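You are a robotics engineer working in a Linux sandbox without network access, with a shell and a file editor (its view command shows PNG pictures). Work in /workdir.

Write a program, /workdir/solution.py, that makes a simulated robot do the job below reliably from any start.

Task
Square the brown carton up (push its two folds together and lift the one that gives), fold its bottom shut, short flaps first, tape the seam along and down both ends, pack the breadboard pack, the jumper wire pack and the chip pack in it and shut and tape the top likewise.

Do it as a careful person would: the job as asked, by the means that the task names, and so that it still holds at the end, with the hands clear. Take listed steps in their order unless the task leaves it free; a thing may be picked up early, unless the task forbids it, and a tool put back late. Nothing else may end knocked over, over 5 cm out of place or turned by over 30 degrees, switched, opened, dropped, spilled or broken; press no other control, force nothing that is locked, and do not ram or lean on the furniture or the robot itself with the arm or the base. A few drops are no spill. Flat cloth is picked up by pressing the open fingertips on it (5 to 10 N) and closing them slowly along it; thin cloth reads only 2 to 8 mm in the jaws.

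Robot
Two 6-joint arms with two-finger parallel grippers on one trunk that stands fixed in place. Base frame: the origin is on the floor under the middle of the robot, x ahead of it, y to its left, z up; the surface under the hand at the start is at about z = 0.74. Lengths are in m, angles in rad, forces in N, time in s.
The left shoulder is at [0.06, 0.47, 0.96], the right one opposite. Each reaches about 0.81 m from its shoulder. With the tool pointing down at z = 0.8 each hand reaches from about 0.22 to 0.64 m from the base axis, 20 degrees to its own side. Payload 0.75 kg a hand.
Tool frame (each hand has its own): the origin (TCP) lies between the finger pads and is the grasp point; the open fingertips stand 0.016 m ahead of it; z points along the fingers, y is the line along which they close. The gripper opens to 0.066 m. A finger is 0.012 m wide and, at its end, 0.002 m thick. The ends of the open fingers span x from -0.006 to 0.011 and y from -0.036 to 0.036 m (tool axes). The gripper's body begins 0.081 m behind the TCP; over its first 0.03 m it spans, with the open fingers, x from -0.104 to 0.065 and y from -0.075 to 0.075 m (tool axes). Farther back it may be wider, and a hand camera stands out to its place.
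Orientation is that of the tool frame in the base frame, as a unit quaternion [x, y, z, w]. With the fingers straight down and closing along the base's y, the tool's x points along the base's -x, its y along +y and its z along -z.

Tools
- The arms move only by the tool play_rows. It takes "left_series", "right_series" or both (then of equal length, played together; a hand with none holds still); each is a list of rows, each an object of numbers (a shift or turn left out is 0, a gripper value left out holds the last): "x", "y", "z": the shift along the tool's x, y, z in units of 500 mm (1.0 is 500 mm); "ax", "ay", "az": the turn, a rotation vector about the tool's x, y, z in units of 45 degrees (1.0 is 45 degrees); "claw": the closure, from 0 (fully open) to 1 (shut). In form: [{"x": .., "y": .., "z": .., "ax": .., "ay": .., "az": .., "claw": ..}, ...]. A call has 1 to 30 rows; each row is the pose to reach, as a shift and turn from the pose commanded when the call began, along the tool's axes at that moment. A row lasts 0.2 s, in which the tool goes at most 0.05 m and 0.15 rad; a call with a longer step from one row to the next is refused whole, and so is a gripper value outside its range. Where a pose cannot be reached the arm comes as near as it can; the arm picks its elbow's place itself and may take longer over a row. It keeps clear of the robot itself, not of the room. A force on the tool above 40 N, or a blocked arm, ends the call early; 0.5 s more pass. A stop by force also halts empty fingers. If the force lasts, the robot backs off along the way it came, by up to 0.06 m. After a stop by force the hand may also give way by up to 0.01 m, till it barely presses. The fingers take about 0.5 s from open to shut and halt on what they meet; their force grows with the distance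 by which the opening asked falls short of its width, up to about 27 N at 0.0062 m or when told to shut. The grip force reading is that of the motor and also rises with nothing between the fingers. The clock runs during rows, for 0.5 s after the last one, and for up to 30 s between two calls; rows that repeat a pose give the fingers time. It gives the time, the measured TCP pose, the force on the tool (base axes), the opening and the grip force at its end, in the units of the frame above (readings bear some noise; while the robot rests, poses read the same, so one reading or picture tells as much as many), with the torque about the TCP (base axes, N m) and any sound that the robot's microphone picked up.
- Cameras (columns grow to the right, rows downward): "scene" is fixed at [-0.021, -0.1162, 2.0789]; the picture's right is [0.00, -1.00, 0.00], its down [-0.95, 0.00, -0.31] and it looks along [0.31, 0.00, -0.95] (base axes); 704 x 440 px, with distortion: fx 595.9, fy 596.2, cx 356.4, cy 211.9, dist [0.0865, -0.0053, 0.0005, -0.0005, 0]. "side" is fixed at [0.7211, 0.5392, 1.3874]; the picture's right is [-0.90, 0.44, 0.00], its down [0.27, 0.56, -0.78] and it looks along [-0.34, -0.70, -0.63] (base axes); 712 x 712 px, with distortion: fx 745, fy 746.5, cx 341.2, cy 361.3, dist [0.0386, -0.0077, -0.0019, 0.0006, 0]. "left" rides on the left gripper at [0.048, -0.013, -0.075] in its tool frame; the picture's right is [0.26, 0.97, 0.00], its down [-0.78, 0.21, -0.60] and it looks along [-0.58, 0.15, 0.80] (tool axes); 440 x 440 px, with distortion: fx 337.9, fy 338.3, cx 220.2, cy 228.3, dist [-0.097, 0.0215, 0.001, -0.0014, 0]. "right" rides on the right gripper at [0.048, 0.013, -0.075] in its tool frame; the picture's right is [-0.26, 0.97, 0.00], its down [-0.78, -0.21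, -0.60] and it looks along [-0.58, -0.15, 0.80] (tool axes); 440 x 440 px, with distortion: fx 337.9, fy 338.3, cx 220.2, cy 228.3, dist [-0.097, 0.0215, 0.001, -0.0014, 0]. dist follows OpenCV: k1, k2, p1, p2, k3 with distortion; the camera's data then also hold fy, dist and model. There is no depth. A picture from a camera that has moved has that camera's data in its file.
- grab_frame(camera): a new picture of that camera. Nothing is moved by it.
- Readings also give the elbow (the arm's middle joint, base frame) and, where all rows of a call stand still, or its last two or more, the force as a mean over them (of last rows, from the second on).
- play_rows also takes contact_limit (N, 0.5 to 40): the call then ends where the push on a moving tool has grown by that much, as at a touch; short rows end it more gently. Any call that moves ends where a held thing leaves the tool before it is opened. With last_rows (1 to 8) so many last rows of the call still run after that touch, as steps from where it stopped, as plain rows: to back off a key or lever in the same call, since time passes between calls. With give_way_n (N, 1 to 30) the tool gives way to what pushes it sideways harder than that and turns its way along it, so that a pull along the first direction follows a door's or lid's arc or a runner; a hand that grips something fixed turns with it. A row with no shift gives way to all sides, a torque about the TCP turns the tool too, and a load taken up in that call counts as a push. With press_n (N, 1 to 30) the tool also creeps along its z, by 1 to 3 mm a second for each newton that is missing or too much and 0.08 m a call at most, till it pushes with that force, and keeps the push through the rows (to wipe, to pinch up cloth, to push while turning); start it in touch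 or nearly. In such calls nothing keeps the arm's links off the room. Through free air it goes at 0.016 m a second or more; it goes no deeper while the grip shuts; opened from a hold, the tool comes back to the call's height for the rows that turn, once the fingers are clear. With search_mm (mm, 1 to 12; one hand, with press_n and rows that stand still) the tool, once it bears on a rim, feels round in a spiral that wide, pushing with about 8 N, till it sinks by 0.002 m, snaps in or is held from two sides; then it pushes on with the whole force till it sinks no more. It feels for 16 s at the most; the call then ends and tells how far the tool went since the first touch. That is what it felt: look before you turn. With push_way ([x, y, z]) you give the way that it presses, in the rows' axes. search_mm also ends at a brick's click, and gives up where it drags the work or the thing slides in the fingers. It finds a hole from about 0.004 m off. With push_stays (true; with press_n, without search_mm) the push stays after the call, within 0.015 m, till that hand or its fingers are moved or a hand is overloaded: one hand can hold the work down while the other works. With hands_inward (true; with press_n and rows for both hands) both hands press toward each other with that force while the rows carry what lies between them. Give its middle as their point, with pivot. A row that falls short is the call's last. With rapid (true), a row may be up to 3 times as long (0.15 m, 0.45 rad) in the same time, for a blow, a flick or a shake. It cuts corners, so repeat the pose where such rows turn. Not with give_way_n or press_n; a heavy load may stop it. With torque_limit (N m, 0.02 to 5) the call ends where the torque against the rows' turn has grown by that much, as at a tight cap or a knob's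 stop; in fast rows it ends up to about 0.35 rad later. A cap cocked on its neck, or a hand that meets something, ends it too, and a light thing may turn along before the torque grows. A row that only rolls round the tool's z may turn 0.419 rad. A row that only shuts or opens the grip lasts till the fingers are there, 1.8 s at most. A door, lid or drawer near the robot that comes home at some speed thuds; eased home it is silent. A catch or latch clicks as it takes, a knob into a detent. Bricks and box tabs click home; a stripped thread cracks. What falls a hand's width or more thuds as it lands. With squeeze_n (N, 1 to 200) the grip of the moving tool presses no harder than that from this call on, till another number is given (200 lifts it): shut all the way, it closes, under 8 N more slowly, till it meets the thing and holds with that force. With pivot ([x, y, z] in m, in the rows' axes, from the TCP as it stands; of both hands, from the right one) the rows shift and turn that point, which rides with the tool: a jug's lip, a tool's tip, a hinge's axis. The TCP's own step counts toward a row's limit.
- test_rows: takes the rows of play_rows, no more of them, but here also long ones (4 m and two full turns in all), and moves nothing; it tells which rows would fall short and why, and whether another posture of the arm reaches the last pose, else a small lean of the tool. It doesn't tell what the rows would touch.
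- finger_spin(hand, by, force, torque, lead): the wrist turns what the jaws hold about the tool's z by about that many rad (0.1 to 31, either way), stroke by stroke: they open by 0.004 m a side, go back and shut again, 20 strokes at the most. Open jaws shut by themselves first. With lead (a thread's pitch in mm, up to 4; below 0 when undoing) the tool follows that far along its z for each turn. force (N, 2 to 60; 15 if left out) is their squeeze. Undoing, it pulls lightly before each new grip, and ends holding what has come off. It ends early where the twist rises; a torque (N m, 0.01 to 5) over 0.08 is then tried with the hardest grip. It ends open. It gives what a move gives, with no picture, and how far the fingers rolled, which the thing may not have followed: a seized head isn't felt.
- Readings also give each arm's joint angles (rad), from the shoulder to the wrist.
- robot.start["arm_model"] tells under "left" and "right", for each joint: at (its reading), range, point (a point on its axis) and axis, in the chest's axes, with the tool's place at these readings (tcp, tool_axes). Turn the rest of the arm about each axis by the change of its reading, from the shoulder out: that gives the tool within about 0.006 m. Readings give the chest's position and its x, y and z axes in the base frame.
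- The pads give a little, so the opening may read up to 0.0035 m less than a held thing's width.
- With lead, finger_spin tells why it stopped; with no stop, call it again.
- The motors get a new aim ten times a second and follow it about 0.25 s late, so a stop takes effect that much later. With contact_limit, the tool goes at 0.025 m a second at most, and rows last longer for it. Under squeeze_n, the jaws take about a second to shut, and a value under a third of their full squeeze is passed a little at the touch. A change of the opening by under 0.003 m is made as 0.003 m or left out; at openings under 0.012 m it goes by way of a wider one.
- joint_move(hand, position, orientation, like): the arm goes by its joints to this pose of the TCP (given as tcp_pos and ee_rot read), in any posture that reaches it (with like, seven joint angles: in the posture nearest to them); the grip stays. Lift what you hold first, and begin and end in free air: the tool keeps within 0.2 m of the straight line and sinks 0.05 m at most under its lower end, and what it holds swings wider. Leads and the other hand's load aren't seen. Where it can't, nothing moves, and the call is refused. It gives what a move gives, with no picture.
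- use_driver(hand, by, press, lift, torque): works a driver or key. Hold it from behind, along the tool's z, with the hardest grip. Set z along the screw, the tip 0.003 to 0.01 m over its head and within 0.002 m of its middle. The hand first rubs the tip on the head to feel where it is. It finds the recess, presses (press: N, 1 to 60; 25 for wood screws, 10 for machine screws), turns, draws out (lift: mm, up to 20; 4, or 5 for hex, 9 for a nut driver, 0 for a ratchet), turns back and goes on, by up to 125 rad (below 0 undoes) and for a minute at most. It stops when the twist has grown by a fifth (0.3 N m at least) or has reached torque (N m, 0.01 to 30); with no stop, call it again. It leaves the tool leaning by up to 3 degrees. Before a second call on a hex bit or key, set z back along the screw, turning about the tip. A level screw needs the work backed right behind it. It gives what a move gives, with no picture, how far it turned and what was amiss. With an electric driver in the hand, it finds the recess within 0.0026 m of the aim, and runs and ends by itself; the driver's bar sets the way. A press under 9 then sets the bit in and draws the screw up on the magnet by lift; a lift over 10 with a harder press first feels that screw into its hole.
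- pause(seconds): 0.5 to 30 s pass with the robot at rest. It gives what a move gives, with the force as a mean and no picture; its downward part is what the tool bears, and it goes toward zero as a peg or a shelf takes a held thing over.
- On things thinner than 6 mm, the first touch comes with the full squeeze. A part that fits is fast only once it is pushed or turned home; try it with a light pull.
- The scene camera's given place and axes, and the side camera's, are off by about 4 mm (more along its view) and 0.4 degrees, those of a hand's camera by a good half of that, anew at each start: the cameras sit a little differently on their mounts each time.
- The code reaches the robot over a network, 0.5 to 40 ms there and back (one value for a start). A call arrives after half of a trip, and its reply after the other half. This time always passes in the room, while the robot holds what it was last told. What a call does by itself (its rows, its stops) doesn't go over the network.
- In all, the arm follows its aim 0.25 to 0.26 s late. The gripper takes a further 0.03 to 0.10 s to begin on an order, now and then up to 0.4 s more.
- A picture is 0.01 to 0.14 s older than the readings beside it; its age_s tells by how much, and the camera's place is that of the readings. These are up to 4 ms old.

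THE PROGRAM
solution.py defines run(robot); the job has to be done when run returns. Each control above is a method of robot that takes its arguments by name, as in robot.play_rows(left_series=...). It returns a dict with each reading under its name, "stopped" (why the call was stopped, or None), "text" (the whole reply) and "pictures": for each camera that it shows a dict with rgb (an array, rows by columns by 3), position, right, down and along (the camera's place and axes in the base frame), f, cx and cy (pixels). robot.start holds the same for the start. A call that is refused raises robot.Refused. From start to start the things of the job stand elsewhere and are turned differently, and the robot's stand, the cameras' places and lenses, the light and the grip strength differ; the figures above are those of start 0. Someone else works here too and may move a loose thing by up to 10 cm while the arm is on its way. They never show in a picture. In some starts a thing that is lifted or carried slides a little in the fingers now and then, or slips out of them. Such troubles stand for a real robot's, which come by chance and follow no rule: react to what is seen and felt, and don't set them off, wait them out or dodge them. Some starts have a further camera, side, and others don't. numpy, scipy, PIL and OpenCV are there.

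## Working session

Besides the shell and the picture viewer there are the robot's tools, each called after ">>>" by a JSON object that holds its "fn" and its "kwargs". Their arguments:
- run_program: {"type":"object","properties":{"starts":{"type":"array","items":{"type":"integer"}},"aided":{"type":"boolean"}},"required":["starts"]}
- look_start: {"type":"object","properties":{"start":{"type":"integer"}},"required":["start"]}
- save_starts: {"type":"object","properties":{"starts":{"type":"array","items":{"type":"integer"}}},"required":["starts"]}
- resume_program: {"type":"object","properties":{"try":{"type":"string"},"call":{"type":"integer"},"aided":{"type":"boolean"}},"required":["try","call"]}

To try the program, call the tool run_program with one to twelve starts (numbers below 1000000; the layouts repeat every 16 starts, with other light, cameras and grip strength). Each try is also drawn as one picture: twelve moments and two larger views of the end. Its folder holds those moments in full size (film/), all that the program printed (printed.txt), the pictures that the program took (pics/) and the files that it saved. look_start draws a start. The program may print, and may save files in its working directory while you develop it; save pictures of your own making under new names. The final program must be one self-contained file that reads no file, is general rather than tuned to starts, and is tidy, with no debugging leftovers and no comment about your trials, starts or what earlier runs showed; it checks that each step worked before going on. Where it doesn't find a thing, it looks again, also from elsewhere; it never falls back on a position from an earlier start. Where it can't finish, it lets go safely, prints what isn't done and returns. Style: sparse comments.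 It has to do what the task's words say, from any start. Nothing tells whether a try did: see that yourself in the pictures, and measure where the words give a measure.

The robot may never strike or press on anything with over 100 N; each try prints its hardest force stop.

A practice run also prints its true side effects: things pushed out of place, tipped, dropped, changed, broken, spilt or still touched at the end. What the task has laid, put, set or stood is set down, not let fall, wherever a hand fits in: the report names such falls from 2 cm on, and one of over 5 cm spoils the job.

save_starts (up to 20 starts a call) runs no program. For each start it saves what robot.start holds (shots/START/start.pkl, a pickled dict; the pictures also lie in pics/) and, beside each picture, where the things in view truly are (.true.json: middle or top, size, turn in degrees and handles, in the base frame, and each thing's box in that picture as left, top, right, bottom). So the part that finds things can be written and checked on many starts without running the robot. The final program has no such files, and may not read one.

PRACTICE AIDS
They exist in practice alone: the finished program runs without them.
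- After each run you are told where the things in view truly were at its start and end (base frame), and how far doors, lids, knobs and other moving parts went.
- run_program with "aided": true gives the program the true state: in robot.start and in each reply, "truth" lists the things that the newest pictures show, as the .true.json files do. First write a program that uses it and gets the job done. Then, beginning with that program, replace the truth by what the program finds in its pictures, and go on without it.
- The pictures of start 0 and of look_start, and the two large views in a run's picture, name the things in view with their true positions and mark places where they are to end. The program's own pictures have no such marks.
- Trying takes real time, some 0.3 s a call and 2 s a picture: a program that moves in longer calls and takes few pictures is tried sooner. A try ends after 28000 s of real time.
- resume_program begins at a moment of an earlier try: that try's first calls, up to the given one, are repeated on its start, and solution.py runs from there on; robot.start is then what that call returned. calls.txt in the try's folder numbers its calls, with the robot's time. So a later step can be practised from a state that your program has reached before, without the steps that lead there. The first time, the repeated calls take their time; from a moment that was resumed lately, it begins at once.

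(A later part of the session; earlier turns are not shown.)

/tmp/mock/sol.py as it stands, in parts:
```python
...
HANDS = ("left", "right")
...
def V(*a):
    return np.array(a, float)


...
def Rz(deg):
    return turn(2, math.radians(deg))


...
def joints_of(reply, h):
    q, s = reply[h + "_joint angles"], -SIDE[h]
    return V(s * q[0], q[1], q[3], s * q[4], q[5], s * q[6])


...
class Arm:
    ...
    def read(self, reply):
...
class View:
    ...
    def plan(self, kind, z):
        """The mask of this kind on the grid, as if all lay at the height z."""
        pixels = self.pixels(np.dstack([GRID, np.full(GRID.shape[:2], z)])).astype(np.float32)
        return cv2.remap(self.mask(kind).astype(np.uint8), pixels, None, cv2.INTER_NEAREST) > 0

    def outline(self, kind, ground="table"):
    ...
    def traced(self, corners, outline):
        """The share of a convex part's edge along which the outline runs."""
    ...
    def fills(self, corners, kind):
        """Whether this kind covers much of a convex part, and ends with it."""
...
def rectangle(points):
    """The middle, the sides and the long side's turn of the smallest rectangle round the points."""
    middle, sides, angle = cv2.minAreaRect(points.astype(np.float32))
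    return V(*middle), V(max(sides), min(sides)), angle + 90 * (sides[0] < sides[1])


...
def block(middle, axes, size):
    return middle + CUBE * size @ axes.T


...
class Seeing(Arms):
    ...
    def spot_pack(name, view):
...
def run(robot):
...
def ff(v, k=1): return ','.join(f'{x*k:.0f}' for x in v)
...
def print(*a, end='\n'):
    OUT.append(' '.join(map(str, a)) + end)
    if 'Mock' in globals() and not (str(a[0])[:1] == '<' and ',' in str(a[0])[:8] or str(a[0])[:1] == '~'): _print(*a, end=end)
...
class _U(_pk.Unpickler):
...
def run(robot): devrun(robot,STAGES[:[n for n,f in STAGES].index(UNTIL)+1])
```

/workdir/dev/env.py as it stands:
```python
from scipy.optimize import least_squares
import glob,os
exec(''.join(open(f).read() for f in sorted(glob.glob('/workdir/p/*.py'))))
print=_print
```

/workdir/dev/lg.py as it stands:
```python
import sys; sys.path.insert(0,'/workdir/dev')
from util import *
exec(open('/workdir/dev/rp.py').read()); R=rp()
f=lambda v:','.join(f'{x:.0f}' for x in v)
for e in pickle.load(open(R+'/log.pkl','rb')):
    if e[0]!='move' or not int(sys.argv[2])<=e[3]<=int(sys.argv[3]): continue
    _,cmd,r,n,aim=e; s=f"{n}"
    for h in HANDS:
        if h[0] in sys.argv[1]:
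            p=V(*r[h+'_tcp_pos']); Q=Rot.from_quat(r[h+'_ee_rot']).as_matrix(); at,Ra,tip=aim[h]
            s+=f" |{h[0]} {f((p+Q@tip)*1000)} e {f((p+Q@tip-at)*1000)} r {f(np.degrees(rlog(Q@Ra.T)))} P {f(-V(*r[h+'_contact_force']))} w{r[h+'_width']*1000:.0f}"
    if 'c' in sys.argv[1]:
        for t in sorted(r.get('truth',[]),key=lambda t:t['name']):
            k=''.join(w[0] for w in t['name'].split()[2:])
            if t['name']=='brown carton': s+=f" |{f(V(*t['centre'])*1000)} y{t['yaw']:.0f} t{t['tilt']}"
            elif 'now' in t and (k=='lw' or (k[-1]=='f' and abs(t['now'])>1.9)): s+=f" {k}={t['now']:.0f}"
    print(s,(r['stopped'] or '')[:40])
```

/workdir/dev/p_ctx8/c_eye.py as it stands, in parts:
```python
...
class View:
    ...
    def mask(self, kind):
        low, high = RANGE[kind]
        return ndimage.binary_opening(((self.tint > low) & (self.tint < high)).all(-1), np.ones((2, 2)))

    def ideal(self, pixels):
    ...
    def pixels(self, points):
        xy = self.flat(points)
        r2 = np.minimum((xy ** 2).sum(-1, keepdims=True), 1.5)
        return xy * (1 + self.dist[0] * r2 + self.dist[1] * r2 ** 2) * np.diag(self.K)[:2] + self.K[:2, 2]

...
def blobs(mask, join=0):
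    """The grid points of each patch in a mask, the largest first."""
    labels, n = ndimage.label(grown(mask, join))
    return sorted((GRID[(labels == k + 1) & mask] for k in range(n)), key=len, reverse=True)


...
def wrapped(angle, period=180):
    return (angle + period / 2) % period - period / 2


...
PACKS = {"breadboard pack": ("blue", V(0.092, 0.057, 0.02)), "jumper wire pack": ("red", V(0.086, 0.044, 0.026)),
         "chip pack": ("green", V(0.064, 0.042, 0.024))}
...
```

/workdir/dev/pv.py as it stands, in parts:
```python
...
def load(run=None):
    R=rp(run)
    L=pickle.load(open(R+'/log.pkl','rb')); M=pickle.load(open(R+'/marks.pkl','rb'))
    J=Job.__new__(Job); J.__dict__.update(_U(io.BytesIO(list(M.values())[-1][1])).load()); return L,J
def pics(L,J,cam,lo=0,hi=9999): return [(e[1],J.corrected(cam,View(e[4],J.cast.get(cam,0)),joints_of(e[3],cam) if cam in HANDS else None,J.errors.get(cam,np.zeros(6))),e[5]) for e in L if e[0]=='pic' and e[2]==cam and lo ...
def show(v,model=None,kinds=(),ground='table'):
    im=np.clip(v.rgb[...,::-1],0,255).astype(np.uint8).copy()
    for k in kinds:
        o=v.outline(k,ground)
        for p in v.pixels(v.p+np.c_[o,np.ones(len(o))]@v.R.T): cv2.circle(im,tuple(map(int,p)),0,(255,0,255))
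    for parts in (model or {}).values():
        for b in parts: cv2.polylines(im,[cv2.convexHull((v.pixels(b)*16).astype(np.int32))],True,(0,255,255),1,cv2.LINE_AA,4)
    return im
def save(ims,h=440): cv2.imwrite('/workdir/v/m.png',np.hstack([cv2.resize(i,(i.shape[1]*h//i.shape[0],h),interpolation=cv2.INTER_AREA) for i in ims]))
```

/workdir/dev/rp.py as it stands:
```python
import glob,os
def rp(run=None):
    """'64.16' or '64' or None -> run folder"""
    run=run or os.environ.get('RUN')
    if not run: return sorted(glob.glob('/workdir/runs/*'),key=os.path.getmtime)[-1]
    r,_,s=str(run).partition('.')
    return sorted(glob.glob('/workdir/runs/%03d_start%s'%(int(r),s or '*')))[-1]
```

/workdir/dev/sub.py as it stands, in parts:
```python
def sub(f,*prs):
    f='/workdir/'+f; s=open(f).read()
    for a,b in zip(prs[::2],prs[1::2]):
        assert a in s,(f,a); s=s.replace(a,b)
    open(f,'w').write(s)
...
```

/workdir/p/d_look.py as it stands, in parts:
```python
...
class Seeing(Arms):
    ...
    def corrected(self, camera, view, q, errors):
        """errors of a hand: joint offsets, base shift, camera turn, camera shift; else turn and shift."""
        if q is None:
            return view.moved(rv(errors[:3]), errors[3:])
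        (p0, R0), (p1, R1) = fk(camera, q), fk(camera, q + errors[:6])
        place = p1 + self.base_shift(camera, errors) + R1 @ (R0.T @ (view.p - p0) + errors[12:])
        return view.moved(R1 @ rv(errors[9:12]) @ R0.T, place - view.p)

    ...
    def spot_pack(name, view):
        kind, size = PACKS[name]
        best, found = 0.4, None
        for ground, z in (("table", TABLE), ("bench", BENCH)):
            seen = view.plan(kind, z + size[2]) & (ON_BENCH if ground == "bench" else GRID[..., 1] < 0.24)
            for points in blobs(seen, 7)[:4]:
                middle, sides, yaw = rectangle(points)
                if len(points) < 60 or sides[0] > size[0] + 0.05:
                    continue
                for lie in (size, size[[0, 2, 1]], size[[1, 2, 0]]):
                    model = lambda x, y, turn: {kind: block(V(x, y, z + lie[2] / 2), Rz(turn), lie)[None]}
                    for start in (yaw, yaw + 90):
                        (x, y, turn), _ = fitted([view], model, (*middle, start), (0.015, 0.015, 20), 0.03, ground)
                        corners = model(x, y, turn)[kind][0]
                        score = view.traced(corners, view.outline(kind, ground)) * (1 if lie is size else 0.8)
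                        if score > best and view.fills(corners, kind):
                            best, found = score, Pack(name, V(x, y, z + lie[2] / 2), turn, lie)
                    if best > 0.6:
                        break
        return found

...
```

```bash
cd /workdir; for s in 17 18; do echo "#### $s"; grep -v '^    ' runs/064_start$s/dev.txt | grep -E '^[~a-z]*<-(1|9)|^\[|!!|==|pick' | cut -c1-130; done
```

```text
#### 17
== cal 0
== park 44
<pick@60> brea 439,84,750 135 180,0 ('1,-1,9', 1)
<pick@68> jump 258,-19,753 93 False False
!!@88 the fingers came down on the jumper wire pack [('set_aside', 939), ('pick', 877)]
<pick@111> jump 335,34,753 -76 0,0 ('1,-1,8', 0)
<pick@119> chip 604,31,752 146 False False
<pick@137> chip 513,86,752 143 180,-12 ('0,-1,5', 1)
== square 147
[side] 348,-81 y0 s82  T0.00 err 2,-1,0 <@211> lw=81 | 346,-80,742 y-90 t0 
== stand 211
[bottom] 343,-79 y1 s91 1,0,1,2 T0.00 err 2,-0,-0 <@238> lw=89 | 269,-79,861 y-89 t90 
== short 238
[bottom] 338,-76 y1 s93 0,67,2,82 T0.00 err 1,3,0 <@257> lbf=66 lw=87 rbf=68 | 265,-77,861 y-89 t90 
== close 257
[bottom] 346,-123 y34 s94 90,90,85,90 T0.00 err 1,1,1 <@295> bbf=90 btf=3 fbf=90 lbf=90 lw=87 rbf=90 | 283,-161,861 y-57 t90 
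<-146,-49,18@314> ro -2,-149,-43 sl -1,-0,-0 e 3,-4,7 P 1,-0,2 | -1,-1,-1 33
<-124,-48,11@315> ro -2,-121,-47 sl -1,-0,-1 e 2,0,2 P -2,-0,6 | -1,-1,-1 33
~<-116,-48,10@316> ro -3,-117,-49 sl -1,-0,0 e 1,0,1 P -2,3,4 | -1,-1,-1 33
<-116,-29,12@317> ro -4,-117,-31 sl 0,-0,0 e -1,1,-1 P -0,4,7 | -1,-1,-1 33
~<-116,-10,14@318> ro -4,-117,-12 sl 0,-0,1 e -0,1,-0 P 0,4,6 | -1,-1,-1 33
<-118,22,18@319> ro -3,-122,25 sl -0,-0,0 e 1,-3,4 P 0,-0,5 | -1,-1,-1 33
<-96,22,18@320> ro -3,-97,21 sl 0,-0,1 e -0,1,1 P 2,1,6 | -1,-1,-1 33
~<-96,12,16@321> ro -5,-91,12 sl 0,-0,0 e -1,4,0 P -1,-1,-5 | -1,-1,-1 33
[bottom] 343,-112 y33 s92 87,90,90,90 T1.00 err 3,-0,-0 <@354> bbf=90 fbf=90 lbf=90 lw=87 rbf=90 | 278,-149,861 y-57 t90 
== flip 354
[bottom] 364,-79 y3 s94 89,90,90,90 T1.00 err 2,1,-0 <@375> bbf=90 fbf=90 lbf=90 lw=87 rbf=90 | 290,-81,861 y-87 t90 
[top] 360,-78 y-3 s88 2,-0,1,6 T0.00 err 3,2,0 <@409> lbf=90 lw=88 | 429,-80,792 y-93 t90 
== load 409
[top] 360,12 y-2 s87 2,-2,-0,6 T0.00 err 4,4,-0 <@430> bbf=90 lbf=90 lw=87 | 428,9,792 y-92 t90 
<pick@439> brea 374,563,810 0 -0,-22 ('24,0,6', 0)
[top] 362,11 y-3 s88 1,-1,0,5 T0.00 err 3,2,0 <@457> bbf=90 lbf=90 lw=87 | 431,8,792 y-93 t90 
!!@482 the jumper wire pack is not where it was seen [('<lambda>', 1568), ('stow', 955), ('pick', 871)]
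[top] 362,11 y-3 s88 1,1,-0,5 T0.00 err 3,2,0 <@493> bbf=90 lbf=90 lw=87 | 431,8,792 y-93 t90 
!!@521 the jumper wire pack is not where it was seen [('<lambda>', 1568), ('stow', 955), ('pick', 871)]
[top] 361,11 y-3 s88 1,-1,1,5 T0.00 err 2,2,0 <@532> bbf=90 lbf=90 lw=87 | 431,8,792 y-93 t90 
!!@560 the jumper wire pack is not where it was seen [('<lambda>', 1568), ('stow', 955), ('pick', 871)]
[top] 362,11 y-3 s87 1,-1,-0,6 T0.00 err 3,3,0 <@571> bbf=90 lbf=90 lw=87 | 431,8,792 y-93 t90 
!!@599 the jumper wire pack is not where it was seen [('<lambda>', 1568), ('stow', 955), ('pick', 871)]
[top] 362,12 y-3 s88 1,0,-0,6 T0.00 err 3,3,0 <@610> bbf=90 lbf=90 lw=87 | 431,8,792 y-93 t90 
!!@638 the jumper wire pack is not where it was seen [('<lambda>', 1568), ('stow', 955), ('pick', 871)]
[top] 361,11 y-3 s88 1,0,1,5 T0.00 err 2,2,0 <@649> bbf=90 lbf=90 lw=87 | 431,8,792 y-93 t90 
!!@677 the jumper wire pack is not where it was seen [('<lambda>', 1568), ('stow', 955), ('pick', 871)]
[top] 362,11 y-3 s88 1,0,0,6 T0.00 err 3,3,0 <@688> bbf=90 lbf=90 lw=87 | 431,8,792 y-93 t90 
#### 18
== cal 0
== park 45
<pick@62> chip 282,-18,752 165 180,0 ('0,1,5', 1)
<pick@80> jump 411,12,753 84 180,-12 ('1,0,9', 0)
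<pick@97> brea 526,24,750 158 180,-24 ('6,2,12', 0)
== square 105
[side] 347,-77 y1 s82  T0.00 err -0,1,0 <@168> lw=82 | 347,-78,742 y-89 t0 
== stand 168
[bottom] 345,-79 y-1 s89 1,-0,3,2 T0.00 err -1,2,0 <@195> lw=91 | 274,-80,861 y-91 t90 
== short 195
[bottom] 338,-75 y0 s92 1,68,-4,79 T0.00 err -2,2,0 <@214> lbf=68 lw=88 rbf=67 | 268,-74,861 y-90 t90 
== close 214
[bottom] 345,-122 y35 s94 90,90,90,90 T0.00 err -2,1,1 <@252> bbf=90 fbf=90 lbf=90 lw=88 rbf=90 | 286,-161,861 y-56 t90 
<-146,-49,18@271> ro 5,-150,-42 sl -0,1,-0 e 3,-3,9 P -0,0,3 | 1,-2,-1 34
<-124,-48,11@272> ro -0,-125,-49 sl -1,0,-0 e 1,0,0 P -4,0,4 | 1,-2,-1 34
~<-116,-48,10@273> ro -1,-119,-49 sl -1,0,0 e 0,0,0 P -3,4,4 | 1,-2,-1 34
<-116,-29,12@274> ro -1,-119,-31 sl 0,0,1 e -0,1,-0 P 0,5,6 | 1,-2,-1 34
<-116,-10,14@275> ro -1,-117,-12 sl -1,0,0 e -0,1,-0 P -0,3,6 | 1,-2,-1 34
<-118,22,18@276> ro 2,-125,25 sl 1,0,0 e 1,-4,5 P 1,1,5 | 1,-2,-1 34
<-96,22,18@277> ro 1,-99,20 sl -1,0,0 e 0,-1,-1 P 2,1,5 | 1,-2,-1 34
snap~<-96,12,16@278> ro -2,-95,12 sl -0,-0,0 e -1,4,1 P -4,-1,-6 | 1,-2,-1 34
[bottom] 342,-113 y35 s94 91,90,90,90 T0.83 err -1,1,-0 <@312> bbf=90 fbf=90 lbf=90 lw=88 rbf=90 | 283,-153,861 y-55 t90 
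<-146,-49,18@335> ro 20,-148,-40 sl -2,4,-0 e 3,-2,8 P -1,1,3 | -0,-1,-1 35
<-124,-48,11@336> ro 19,-125,-47 sl 1,4,-0 e 1,-0,1 P -2,-1,5 | -0,-1,-1 35
<-116,-48,10@337> ro 18,-118,-46 sl -1,4,1 e 1,1,1 P -1,5,6 | -0,-1,-1 35
<-113,-48,10@338> ro 19,-118,-46 sl 0,4,1 e 1,-1,2 P -2,4,4 | -0,-1,-1 35
<-110,-48,10@339> ro 18,-118,-47 sl -1,4,1 e -0,-4,1 P 1,6,3 | -0,-1,-1 35
<-107,-48,10@340> ro 18,-118,-48 sl 1,4,2 e -1,-4,-1 P 3,6,5 | -0,-1,-1 35
<-104,-48,10@341> ro 18,-118,-48 sl 1,4,3 e -1,-4,-1 P 3,6,5 | -0,-1,0 35
<-101,-48,10@342> ro 19,-118,-47 sl 1,4,4 e 1,-4,1 P 3,7,5 | -0,-1,0 35
<-98,-48,10@343> ro 19,-118,-47 sl 1,4,5 e 1,-3,1 P 3,6,5 | -0,-1,-1 35
<-98,-29,12@344> ro 15,-119,-30 sl -1,4,5 e -2,-2,-2 P -0,7,7 | -0,-1,0 35
<-98,-10,14@345> ro 18,-118,-10 sl 1,4,5 e -0,-2,-1 P -1,7,6 | -0,-1,0 35
<-118,22,18@346> ro 19,-113,26 sl -0,4,0 e 1,7,5 P -0,-1,6 | -0,-1,-1 35
<-96,22,18@347> ro 19,-95,23 sl -0,4,0 e 1,3,2 P 2,2,6 | -0,-1,-1 35
<-96,12,16@348> ro 18,-92,13 sl 1,4,1 e 0,7,1 P -3,-2,-4 | -0,-1,-1 35
[bottom] 337,-106 y36 s94 87,90,90,90 T0.83 err -1,0,-0 <@381> bbf=90 fbf=90 lbf=90 lw=88 rbf=90 | 279,-146,861 y-54 t90 
<-146,-49,18@404> ro 5,-148,-42 sl -1,1,-1 e 3,-4,8 P -0,-0,3 | 0,-1,-1 36
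<-124,-48,11@405> ro 4,-121,-47 sl 0,1,-1 e 1,1,1 P -0,-1,6 | 0,-1,-1 36
<-116,-48,10@406> ro 3,-116,-47 sl -1,1,-0 e 1,1,1 P 0,3,6 | 0,-1,-1 36
~<-113,-48,10@407> ro 3,-117,-47 sl -2,1,0 e 0,-1,2 P 1,6,5 | 0,-1,-1 36
<-113,-29,12@408> ro 4,-117,-31 sl 2,1,0 e 0,-1,-2 P -1,5,7 | 0,-1,-1 36
~<-113,-10,14@409> ro 3,-117,-11 sl 0,1,1 e -0,-1,-1 P -1,4,7 | 0,-1,-1 36
<-118,22,18@410> ro 4,-119,25 sl -0,0,-0 e 2,-1,4 P 0,0,5 | 0,-1,-1 36
<-96,22,18@411> ro 3,-98,22 sl -0,1,0 e -1,-1,0 P 2,1,6 | 0,-1,-1 36
~<-96,12,16@412> ro -1,-93,13 sl -1,0,1 e -1,6,-0 P -2,-0,-5 | 1,-1,-1 36
[bottom] 333,-97 y37 s94 92,90,90,90 T1.00 err -1,0,-0 <@445> bbf=90 fbf=90 lbf=90 lw=88 rbf=90 | 275,-138,861 y-53 t90 
== flip 445
[bottom] 354,-79 y3 s92 90,90,84,90 T1.00 err -1,1,1 <@466> bbf=90 fbf=90 lbf=90 lw=88 rbf=90 | 283,-80,861 y-88 t90 
[top] 363,-80 y-2 s88 2,0,0,4 T0.00 err 0,3,-0 <@500> lbf=90 lw=88 | 435,-82,793 y-92 t90 
== load 500
[top] 363,11 y-2 s88 2,1,0,4 T0.00 err 0,2,-0 <@521> bbf=90 lbf=90 lw=88 | 435,9,793 y-92 t90 
!!@527 the fingers came down on the breadboard pack [('<lambda>', 1568), ('stow', 955), ('pick', 877)]
[top] 363,11 y-2 s88 2,1,0,4 T0.00 err 0,2,-0 <@541> bbf=90 lbf=90 lw=88 | 435,9,793 y-92 t90 
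<pick@553> brea 382,564,810 0 -0,-22 ('27,1,5', 0)
[top] 364,11 y-2 s88 0,1,1,4 T0.00 err 1,2,-0 <@571> bbf=90 lbf=90 lw=88 | 435,9,792 y-92 t90 
<pick@581> jump 379,475,813 179 -180,-17 ('26,0,8', 0)
[top] 364,11 y-2 s87 1,0,0,4 T0.00 err 1,2,-0 <@600> bbf=90 lbf=90 lw=88 | 435,9,792 y-92 t90 
<pick@611> chip 375,390,812 180 -180,-17 ('19,-0,8', 1)
[top] 364,11 y-2 s88 1,2,0,4 T0.00 err 1,2,-0 <@630> bbf=90 lbf=90 lw=88 | 435,9,792 y-92 t90 
== short2 631
[top] 354,13 y-3 s87 1,75,0,75 T0.00 err 1,2,0 <@650> bbf=90 lbf=90 ltf=67 lw=88 rtf=68 | 425,9,792 y-93 t90 
== close2 650
[top] 330,-164 y27 s88 90,90,90,90 T0.00 err -1,2,1 <@692> bbf=90 btf=90 fbf=90 ftf=90 lbf=90 ltf=90 lw=88 rbf=90 rtf=90 | 394,-13
<-146,-49,18@711> ro 4,-148,-41 sl 0,0,-1 e 4,-3,8 P 0,-1,3 | 0,-1,0 26
<-124,-48,11@712> ro 0,-124,-46 sl -1,-0,-1 e 3,0,3 P -3,-1,5 | 0,-1,0 26
<-116,-48,10@713> ro -0,-117,-48 sl -1,-0,-0 e 1,1,1 P -2,4,2 | 0,-1,0 26
~<-113,-48,10@714> ro -1,-117,-49 sl 0,0,0 e -1,-1,-1 P 1,6,4 | 0,-1,0 26
~<-113,-29,12@715> ro -1,-117,-31 sl -1,0,0 e -1,-0,-1 P -1,4,6 | 0,-1,0 26
~<-113,-10,14@716> ro -1,-116,-12 sl 1,0,0 e -1,-0,-1 P -1,4,5 | 0,-1,0 26
<-118,22,18@717> ro 0,-122,25 sl -1,0,0 e 2,-1,4 P -1,0,6 | 0,-1,0 26
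<-96,22,18@718> ro -0,-99,21 sl -0,0,0 e -0,-1,-0 P 2,1,5 | 0,-1,0 26
~<-96,12,16@719> ro -2,-93,12 sl 1,-0,0 e -1,5,0 P -1,-2,-4 | 0,-1,0 26
[top] 328,-148 y28 s87 90,90,79,90 T1.00 err 0,0,-0 <@753> bbf=90 btf=90 ftf=90 ltf=90 lw=88 rtf=90 | 390,-112,792 y-62 t90 
```

```bash
cd /workdir; cat > /tmp/a.py <<'E'
exec(open('dev/pv.py').read())
L,J=load('64.17')
ims=[]
for n,v,T in pics(L,J,'left',457,475):
    p=J.spot_pack('jumper wire pack',v)
    print(n,p and (p.middle,p.yaw,p.size))
    ims.append(show(v,None,['red'],'bench'))
print([ (t['centre'],t['yaw']) for t in T if 'jumper' in t['name']])
for n,v,T in pics(L,J,'scene',457,475):
    p=J.spot_pack('jumper wire pack',v)
    print('s',n,p and (p.middle,p.yaw,p.size))
save(ims[:3])
E
python3 /tmp/a.py
```

```text
460 None
466 None
472 None
[([0.378, 0.477, 0.813], -180.0)]
s 457 (array([0.3798, 0.4771, 0.813 ]), np.float64(179.9675641292269), array([0.086, 0.044, 0.026]))
s 458 (array([0.3798, 0.477 , 0.813 ]), np.float64(180.26326649581065), array([0.086, 0.044, 0.026]))
s 463 (array([0.3799, 0.477 , 0.813 ]), np.float64(180.10073174621309), array([0.086, 0.044, 0.026]))
s 469 (array([0.3798, 0.4768, 0.813 ]), np.float64(180.7888032699643), array([0.086, 0.044, 0.026]))
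s 475 (array([0.3798, 0.4771, 0.813 ]), np.float64(179.94157486875827), array([0.086, 0.044, 0.026]))
```

View /workdir/v/m.png

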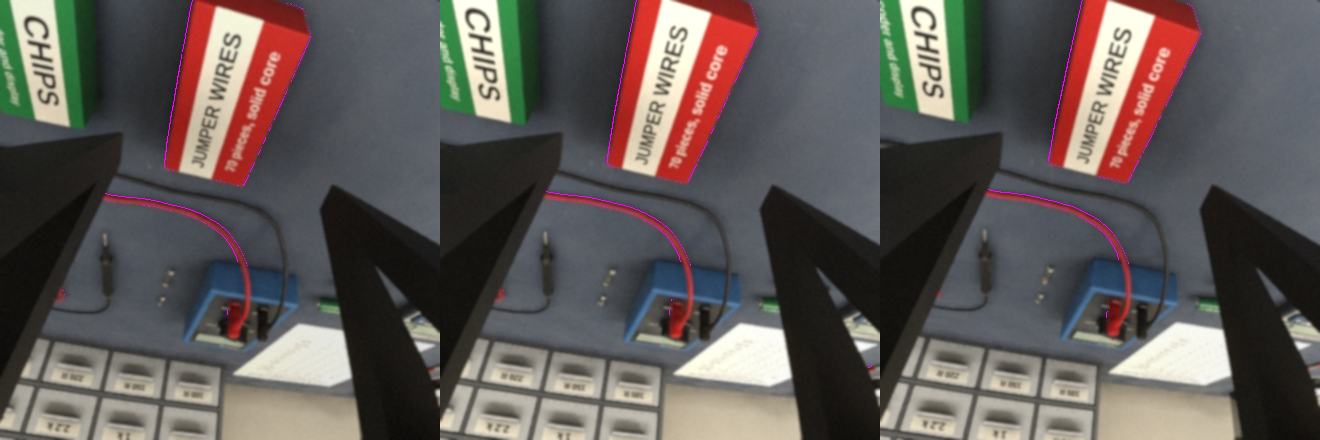

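```bash
cd /workdir; RUN=64.17 python3 dev/lg.py l 78 89; RUN=64.18 python3 dev/lg.py l 521 528;  RUN=64.18 python3 dev/lg.py l 545 553; python3 - <<'E'
import pickle
for s,n,nm in ((17,88,'jumper'),(18,527,'bread')):
    for e in pickle.load(open(f'runs/064_start{s}/log.pkl','rb')):
        k=e[1] if e[0]=='pic' else e[3]
        if n-7<=k<=n+3:
            T=e[5] if e[0]=='pic' else e[2].get('truth')
            print(k,e[0],[(t['centre'],t['yaw'],t['tilt']) for t in T if nm in t['name']])
E
```

```text
78 |l 236,277,1063 e -4,7,3 r -1,2,-1 P -2,2,-1 w66 
79 |l 236,277,1063 e -4,7,3 r -0,2,-1 P -2,2,-2 w66 
81 |l 332,60,838 e 1,6,4 r 0,2,-0 P 2,-3,-0 w66 
83 |l 334,42,792 e 0,8,2 r 1,2,0 P 2,-2,-1 w66 
84 |l 334,40,792 e -0,6,3 r 0,2,0 P 0,-0,-0 w66 
85 |l 333,43,788 e -1,9,-1 r 0,3,0 P -2,4,2 w66 
86 |l 335,42,791 e 1,8,2 r 1,2,-0 P 0,1,1 w66 
87 |l 335,41,792 e 1,7,3 r 0,2,0 P -2,2,2 w66 
88 |l 335,41,768 e 1,7,9 r -0,2,-0 P -0,1,-1 w66 
89 |l 335,41,768 e 0,7,9 r -0,2,-0 P 0,0,-1 w66 
522 |l 350,554,880 e -2,-7,-7 r 5,4,-9 P -2,0,-1 w66 
524 |l 404,559,844 e 3,-11,-5 r 4,3,-9 P 2,0,-1 w66 
525 |l 401,558,842 e 0,-12,-8 r 5,4,-9 P -1,-1,-1 w66 
526 |l 401,558,844 e -0,-12,-6 r 4,3,-9 P -2,-1,1 w66 
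527 |l 409,559,834 e 8,-11,9 r 4,1,-9 P 10,2,-28 w66 
528 |l 410,559,834 e 9,-11,9 r 4,1,-8 P 7,2,-26 w66 
545 |l 253,276,1062 e 13,7,2 r 6,-4,-4 P -1,1,-1 w66 
546 |l 353,556,884 e -1,-8,-4 r 5,4,-8 P -0,-0,-2 w66 
548 |l 407,553,843 e 2,-11,-7 r 5,3,-9 P 2,1,-1 w66 
549 |l 405,551,842 e -1,-13,-8 r 4,3,-10 P -2,-0,1 w66 
550 |l 404,552,842 e -1,-12,-7 r 4,3,-9 P -1,-0,2 w66 
551 |l 405,549,819 e -1,-15,-6 r 4,3,-9 P -0,-0,-1 w66 
552 |l 405,548,819 e -0,-15,-7 r 4,3,-10 P 0,1,-5 w55 
553 |l 405,554,884 e -0,-9,-6 r 5,3,-9 P -1,-0,2 w55 
81 move [([0.334, 0.035, 0.753], 103.0, 0)]
82 pic [([0.334, 0.035, 0.753], 103.0, 0)]
83 move [([0.334, 0.035, 0.753], 103.0, 0)]
84 move [([0.334, 0.035, 0.753], 103.0, 0)]
85 move [([0.334, 0.035, 0.753], 103.0, 0)]
86 move [([0.334, 0.035, 0.753], 103.0, 0)]
87 move [([0.334, 0.035, 0.753], 103.0, 0)]
88 move [([0.334, 0.035, 0.753], 103.0, 0)]
89 move [([0.334, 0.035, 0.753], 103.0, 0)]
90 move [([0.334, 0.035, 0.753], 103.0, 0)]
91 move [([0.334, 0.035, 0.753], 103.0, 0)]
520 move [([0.376, 0.562, 0.81], -1.0, 0)]
521 pic [([0.376, 0.562, 0.81], -1.0, 0)]
522 move [([0.376, 0.562, 0.81], -1.0, 0)]
523 pic [([0.376, 0.562, 0.81], -1.0, 0)]
524 move [([0.376, 0.562, 0.81], -1.0, 0)]
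525 move [([0.376, 0.562, 0.81], -1.0, 0)]
526 move [([0.376, 0.562, 0.81], -1.0, 0)]
527 move [([0.382, 0.564, 0.81], 0.0, 0)]
528 move [([0.383, 0.564, 0.81], 0.0, 0)]
529 move [([0.381, 0.564, 0.81], -1.0, 0)]
530 move [([0.381, 0.564, 0.81], -1.0, 0)]
```

```bash
cd /workdir; cat > /tmp/a.py <<'E'
exec(open('dev/pv.py').read())
L,J=load('64.18')
ims=[]
for n,v,T in pics(L,J,'left',523,523)+pics(L,J,'left',547,547):
    p=J.spot_pack('breadboard pack',v)
    print(n,p and (p.middle,p.yaw,p.size))
    ims.append(show(v,{'b':block(p.middle,Rz(p.yaw),p.size)[None]},['blue'],'bench'))
save(ims[:3])
E
python3 /tmp/a.py
```

```text
523 (array([0.3778, 0.561 , 0.81  ]), np.float64(179.4198948493305), array([0.092, 0.057, 0.02 ]))
547 (array([0.3823, 0.5639, 0.81  ]), np.float64(-0.34421989582122253), array([0.092, 0.057, 0.02 ]))
```

```bash
cd /workdir; cat > /tmp/a.py <<'E'
exec(open('dev/pv.py').read())
L,J=load('64.18')
M=pickle.load(open(rp('64.18')+'/marks.pkl','rb'))
for k in ('522','524'):
    S=_U(io.BytesIO(M[k][1])).load(); p=S['things']['breadboard pack']; print(k,p.middle,p.yaw,p.size,S['cast'],S['left'].at)
J.cast=_U(io.BytesIO(M['522'][1])).load()['cast']
ims=[]
for n,v,T in pics(L,J,'left',523,523):
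    p=J.spot_pack('breadboard pack',v)
    print(n,p and (p.middle,p.yaw,p.size))
    ims.append(show(v,{'b':block(p.middle,Rz(p.yaw),p.size)[None]},['blue'],'bench'))
    p=S['things']['breadboard pack']
    ims.append(show(v,{'b':block(p.middle,Rz(p.yaw),p.size)[None]},['blue'],'bench'))
save(ims[:3])
E
python3 /tmp/a.py
```

```text
522 [0.3766 0.5613 0.81  ] -0.3377037792582017 [0.092 0.057 0.02 ] {'scene': array([-0.0165,  0.0286]), 'left': array([-0.027 ,  0.0703]), 'right': array([-0.01  ,  0.0403])} [0.353  0.5614 0.8873]
524 [0.3781 0.5667 0.81  ] 7.715652168294999 [0.092 0.057 0.02 ] {'scene': array([-0.0165,  0.0286]), 'left': array([-0.027 ,  0.0703]), 'right': array([-0.01  ,  0.0403])} [0.4009 0.5698 0.8492]
523 (array([0.3781, 0.5667, 0.81  ]), np.float64(187.71565216829498), array([0.092, 0.057, 0.02 ]))
```

View /workdir/v/m.png

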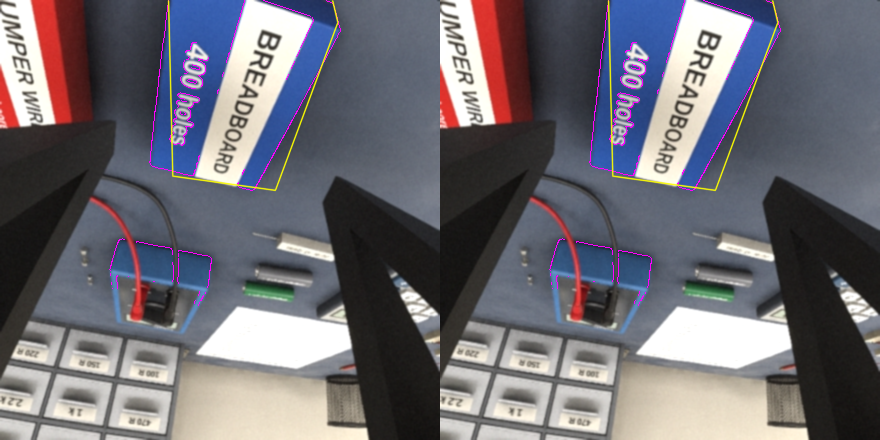

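```bash
cd /workdir; cat dev/packs.py; cat dev/env.py; cat dev/sub.py; du -sh runs | tail -1; df -h /workdir | tail -1
```

```text
exec(open('/workdir/dev/env.py').read())
import pickle,io,json,sys
class U(pickle.Unpickler):
    def persistent_load(s,n): return globals()[n]
LAST=[0,0]
def test(tag,v,T):
    for name in PACKS:
        p=Seeing.spot_pack(name,v); t=T.get(name)
        if t and t['centre'][2]>0.83: continue
        c=V(*t['centre']) if t else None
        px=v.pixels(c[None])[0] if t else None; vis=t and 10<px[0]<v.rgb.shape[1]-10 and 10<px[1]<v.rgb.shape[0]-10
        if p is not None: v.fills(block(p.middle,Rz(p.yaw),p.size),PACKS[name][0])
        if p is None: print(tag,name[:4],'MISS',ff(c,1e3),ff(px)) if vis else 0; S['miss']+=bool(vis)
        elif not t or np.linalg.norm(p.middle-c)>0.012+0.01*(tag[0]=='s') or abs(wrapped(p.yaw-t['yaw']))>6: print(tag,name[:4],'BAD',ff(p.middle,1e3),t and ff(c,1e3),np.round(LAST,2)); S['bad']+=1
        else: S['ok']+=1; F.append((*LAST,name[:4],tag))
S=dict(ok=0,miss=0,bad=0); F=[]
for a in sys.argv[1:]:
    if a=='shots':
        for n in range(16):
            s=pickle.load(open(f'/workdir/shots/{n}/start.pkl','rb')); T={}
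            for f in glob.glob(f'/workdir/shots/{n}/pics/*scene*.true.json'): T.update({t['name']:t for t in json.load(open(f))['things']})
            test(f's{n}',View(s['pictures']['scene']),T)
        continue
    R=glob.glob(f'/workdir/runs/{a}*')[0]; M=pickle.load(open(R+'/marks.pkl','rb')); st=U(io.BytesIO(list(M.values())[-1][1])).load(); J=Job.__new__(Job); J.__dict__.update(st)
    for e in pickle.load(open(R+'/log.pkl','rb')):
        if e[0]=='pic' and e[2]=='left':
            test(f'{a}@{e[1]}',J.corrected('left',View(e[4],J.cast['left']),joints_of(e[3] if 'left_joint angles' in e[3] else st['reply'],'left'),J.errors['left']),{t['name']:t for t in e[5]})
print(S,[(round(f[0],2),*f[2:]) for f in sorted(F)[:5]],[(round(f[1],3),*f[2:]) for f in sorted(F,key=lambda f:-f[1])[:5]])
from scipy.optimize import least_squares
import glob,os
exec(''.join(open(f).read() for f in sorted(glob.glob('/workdir/p/*.py'))))
print=_print
def sub(f,*prs):
    f='/workdir/'+f; s=open(f).read()
    for a,b in zip(prs[::2],prs[1::2]):
        assert a in s,(f,a); s=s.replace(a,b)
    open(f,'w').write(s)
def cut(f,a,b,new):
    f='/workdir/'+f; s=open(f).read(); i=s.index(a); j=s.index(b,i+1) if b else len(s)
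    open(f,'w').write(s[:i]+new+s[j:])
1.7G	runs
/dev/vda        252G  3.7G   78G   5% /
```

```bash
cd /workdir; cat > dev/packs2.py <<'E'
# pack detector on logged pictures: packs2.py cam run...
exec(open('/workdir/dev/pv.py').read())
import time
def states(R):
    M=pickle.load(open(R+'/marks.pkl','rb')); return {int(k):v[1] for k,v in M.items() if k.isdigit()}
cams=sys.argv[1].split(','); E=[]; t0=time.time(); n=0
for a in sys.argv[2:]:
    L,J=load(a); M=states(rp(a)); lastT={}
    for e in L:
        if e[0]!='pic' or e[2] not in cams or e[1]<44: continue
        k=max(k for k in M if k<e[1]); st=_U(io.BytesIO(M[k])).load(); cam=e[2]
        v=J.corrected(cam,View(e[4],st['cast'].get(cam,0)),joints_of(e[3],cam) if cam in HANDS else None,J.errors[cam]); T={t['name']:t for t in e[5]}
        key=(cam,*[tuple(T[x]['centre']) for x in PACKS if x in T],tuple(np.round(e[3]['left_tcp_pos'],2)))
        if key in lastT: continue
        lastT[key]=1
        for name in PACKS:
            t=T.get(name); c=V(*t['centre']) if t else None
            if t and (c[2]>0.82 or 0.757<c[2]<0.8): continue
            px=v.pixels(c[None])[0] if t else None; vis=t and 10<px[0]<v.rgb.shape[1]-10 and 10<px[1]<v.rgb.shape[0]-10
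            p=J.spot_pack(name,v); n+=1
            near=t and cam=='left' and np.linalg.norm(v.p-c)<0.2
            if p is None:
                if vis and (near or cam=='scene'): print(a,e[1],cam,name[:4],'MISS',ff(c,1e3),ff(px))
            elif not t: print(a,e[1],cam,name[:4],'GHOST',ff(p.middle,1e3))
            else:
                d=(np.linalg.norm(p.middle-c)*1e3,abs(wrapped(p.yaw-t['yaw']))); E.append(d)
                if d[0]>5 or d[1]>3: print(a,e[1],cam,name[:4],'BAD',ff(p.middle-c,1e3),f'{d[1]:.0f}',ff(px),near)
print(len(E),np.percentile(E,[50,90,100],axis=0).T,(time.time()-t0)/n)
E
python3 - <<'E'
exec(open('dev/sub.py').read())
sub('p/c_eye.py','''        return ndimage.binary_opening(((self.tint > low) & (self.tint < high)).all(-1), np.ones((2, 2)))
''','''        mask = ndimage.binary_opening(((self.tint > low) & (self.tint < high)).all(-1), np.ones((2, 2)))
        if kind == "bench" and mask.any():
            # White labels have the bench's tint.
            return mask & (self.rgb[..., 1] < 1.6 * np.median(self.rgb[mask][:, 1]))
        return mask
''')
sub('p/d_look.py','for points in blobs(seen, 7)[:4]:','for points in blobs(seen, 7)[:4] + blobs(seen, 1)[:3]:',
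'''                if len(points) < 60 or sides[0] > size[0] + 0.05:
                    continue''','''                if len(points) < 60 or sides[0] > size[0] + 0.05 or best > 0.7:
                    continue''')
E
(python3 dev/packs2.py left 64.16 64.17 > /tmp/o1 &  python3 dev/packs2.py left 64.18 64.19 > /tmp/o2; wait); cat /tmp/o1 /tmp/o2
```

```text
64.16 313 left jump BAD -14,-1056,-60 7 1460,836 False
64.17 56 left chip BAD -0,2,0 6 254,348 False
64.17 100 left chip BAD -4,-4,0 3 49,382 False
64.17 208 left jump BAD 100,-1053,-60 20 3202,-949 False
64.17 432 left jump MISS 378,477,813 36,64
64.17 460 left jump MISS 378,477,813 222,103
64.17 460 left chip MISS 377,391,812 39,55
64.17 499 left jump MISS 378,477,813 227,95
64.17 499 left chip MISS 377,391,812 38,44
22 [[   1.6497    5.4959 1059.93  ]
 [   0.3065    5.6684   20.2483]] 0.2524427592754364
64.18 523 left brea BAD 7,-0,0 0 228,96 True
64.18 523 left jump MISS 378,476,813 31,57
64.18 547 left jump MISS 378,476,813 19,21
64.18 574 left chip MISS 374,390,812 38,44
64.19 71 left chip BAD -3,-17,0 0 251,70 True
64.19 214 left jump BAD 79,-1002,-60 25 2838,-690 False
64.19 311 left jump BAD 90,-998,-60 34 1006,690 False
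64.19 378 left jump BAD 95,-1000,-60 33 965,670 False
64.19 433 left jump BAD 113,-980,-60 33 3258,-1157 False
64.19 459 left jump MISS 374,477,813 41,55
64.19 482 left jump MISS 374,471,813 25,55
64.19 508 left jump MISS 374,471,813 26,22
36 [[   1.4206  502.8726 1006.8723]
 [   0.3334   13.228    33.6701]] 0.20940696545269177
```

```bash
cd /workdir; cat >> dev/pv.py <<'E'
def view_at(a,n):
    L,J=load(a); M={int(k):v[1] for k,v in pickle.load(open(rp(a)+'/marks.pkl','rb')).items() if k.isdigit()}
    e=[e for e in L if e[0]=='pic' and e[1]==n][0]; st=_U(io.BytesIO(M[max(k for k in M if k<n)])).load(); cam=e[2]
    J.__dict__.update(st)
    return J,J.corrected(cam,View(e[4],st['cast'].get(cam,0)),joints_of(e[3],cam) if cam in HANDS else None,J.errors[cam]),{t['name']:t for t in e[5]}
E
cat > /tmp/a.py <<'E'
exec(open('dev/pv.py').read())
ims=[]
for a,n,name,g in (('64.17',460,'jumper wire pack','bench'),('64.18',523,'breadboard pack','bench'),('64.19',71,'chip pack','table')):
    J,v,T=view_at(a,n); t=T[name]
    p=J.spot_pack(name,v); kind,size=PACKS[name]
    c=block(V(*t['centre']),Rz(t['yaw']),size)
    print(n,p and (p.middle,p.yaw,p.size),t['centre'],v.traced(c,v.outline(kind,g)),v.fills(c,kind))
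    seen=v.plan(kind,t['centre'][2]+size[2]/2)
    print([(len(b),rectangle(b)) for b in blobs(seen,7)[:2]+blobs(seen,1)[:3]])
    ims.append(show(v,{'b':block(p.middle,Rz(p.yaw),p.size)[None] if p else c[None]},[kind],g))
save(ims[:3])
E
python3 /tmp/a.py
```

```text
460 None [0.378, 0.477, 0.813] 0.7280334728033473 True
[(1154, (array([0.5015, 0.4866]), array([0.3448, 0.0994]), 13.16323184967041)), (25, (array([0.6182, 0.3749]), array([0.0252, 0.0049]), 165.96376037597656)), (620, (array([0.5398, 0.5184]), array([0.2535, 0.0631]), 32.90523910522461)), (534, (array([0.371, 0.477]), array([0.09 , 0.042]), 0.0)), (25, (array([0.6182, 0.3749]), array([0.0252, 0.0049]), 165.96376037597656))]
523 (array([0.3833, 0.5616, 0.81  ]), np.float64(178.61201159180413), array([0.092, 0.057, 0.02 ])) [0.376, 0.562, 0.81] 0.8791208791208792 True
[(1149, (array([0.571, 0.55 ]), array([0.114, 0.088]), 0.0)), (708, (array([0.374, 0.561]), array([0.1  , 0.058]), 180.0)), (887, (array([0.5472, 0.5607]), array([0.0729, 0.0607]), 5.906126976013184)), (453, (array([0.378, 0.544]), array([0.092, 0.024]), 0.0)), (255, (array([0.3738, 0.5854]), array([0.1001, 0.0212]), 8.29714584350586))]
71 (array([0.3209, 0.0609, 0.752 ]), np.float64(81.6773762341635), array([0.064, 0.042, 0.024])) [0.324, 0.078, 0.752] 0.6884422110552764 False
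[(344, (array([0.3209, 0.0616]), array([0.0651, 0.0427]), 81.86994171142578)), (232, (array([0.3083, 0.0634]), array([0.0651, 0.0173]), 81.86994171142578)), (112, (array([0.3385, 0.0589]), array([0.0631, 0.007 ]), 81.4692153930664))]
```

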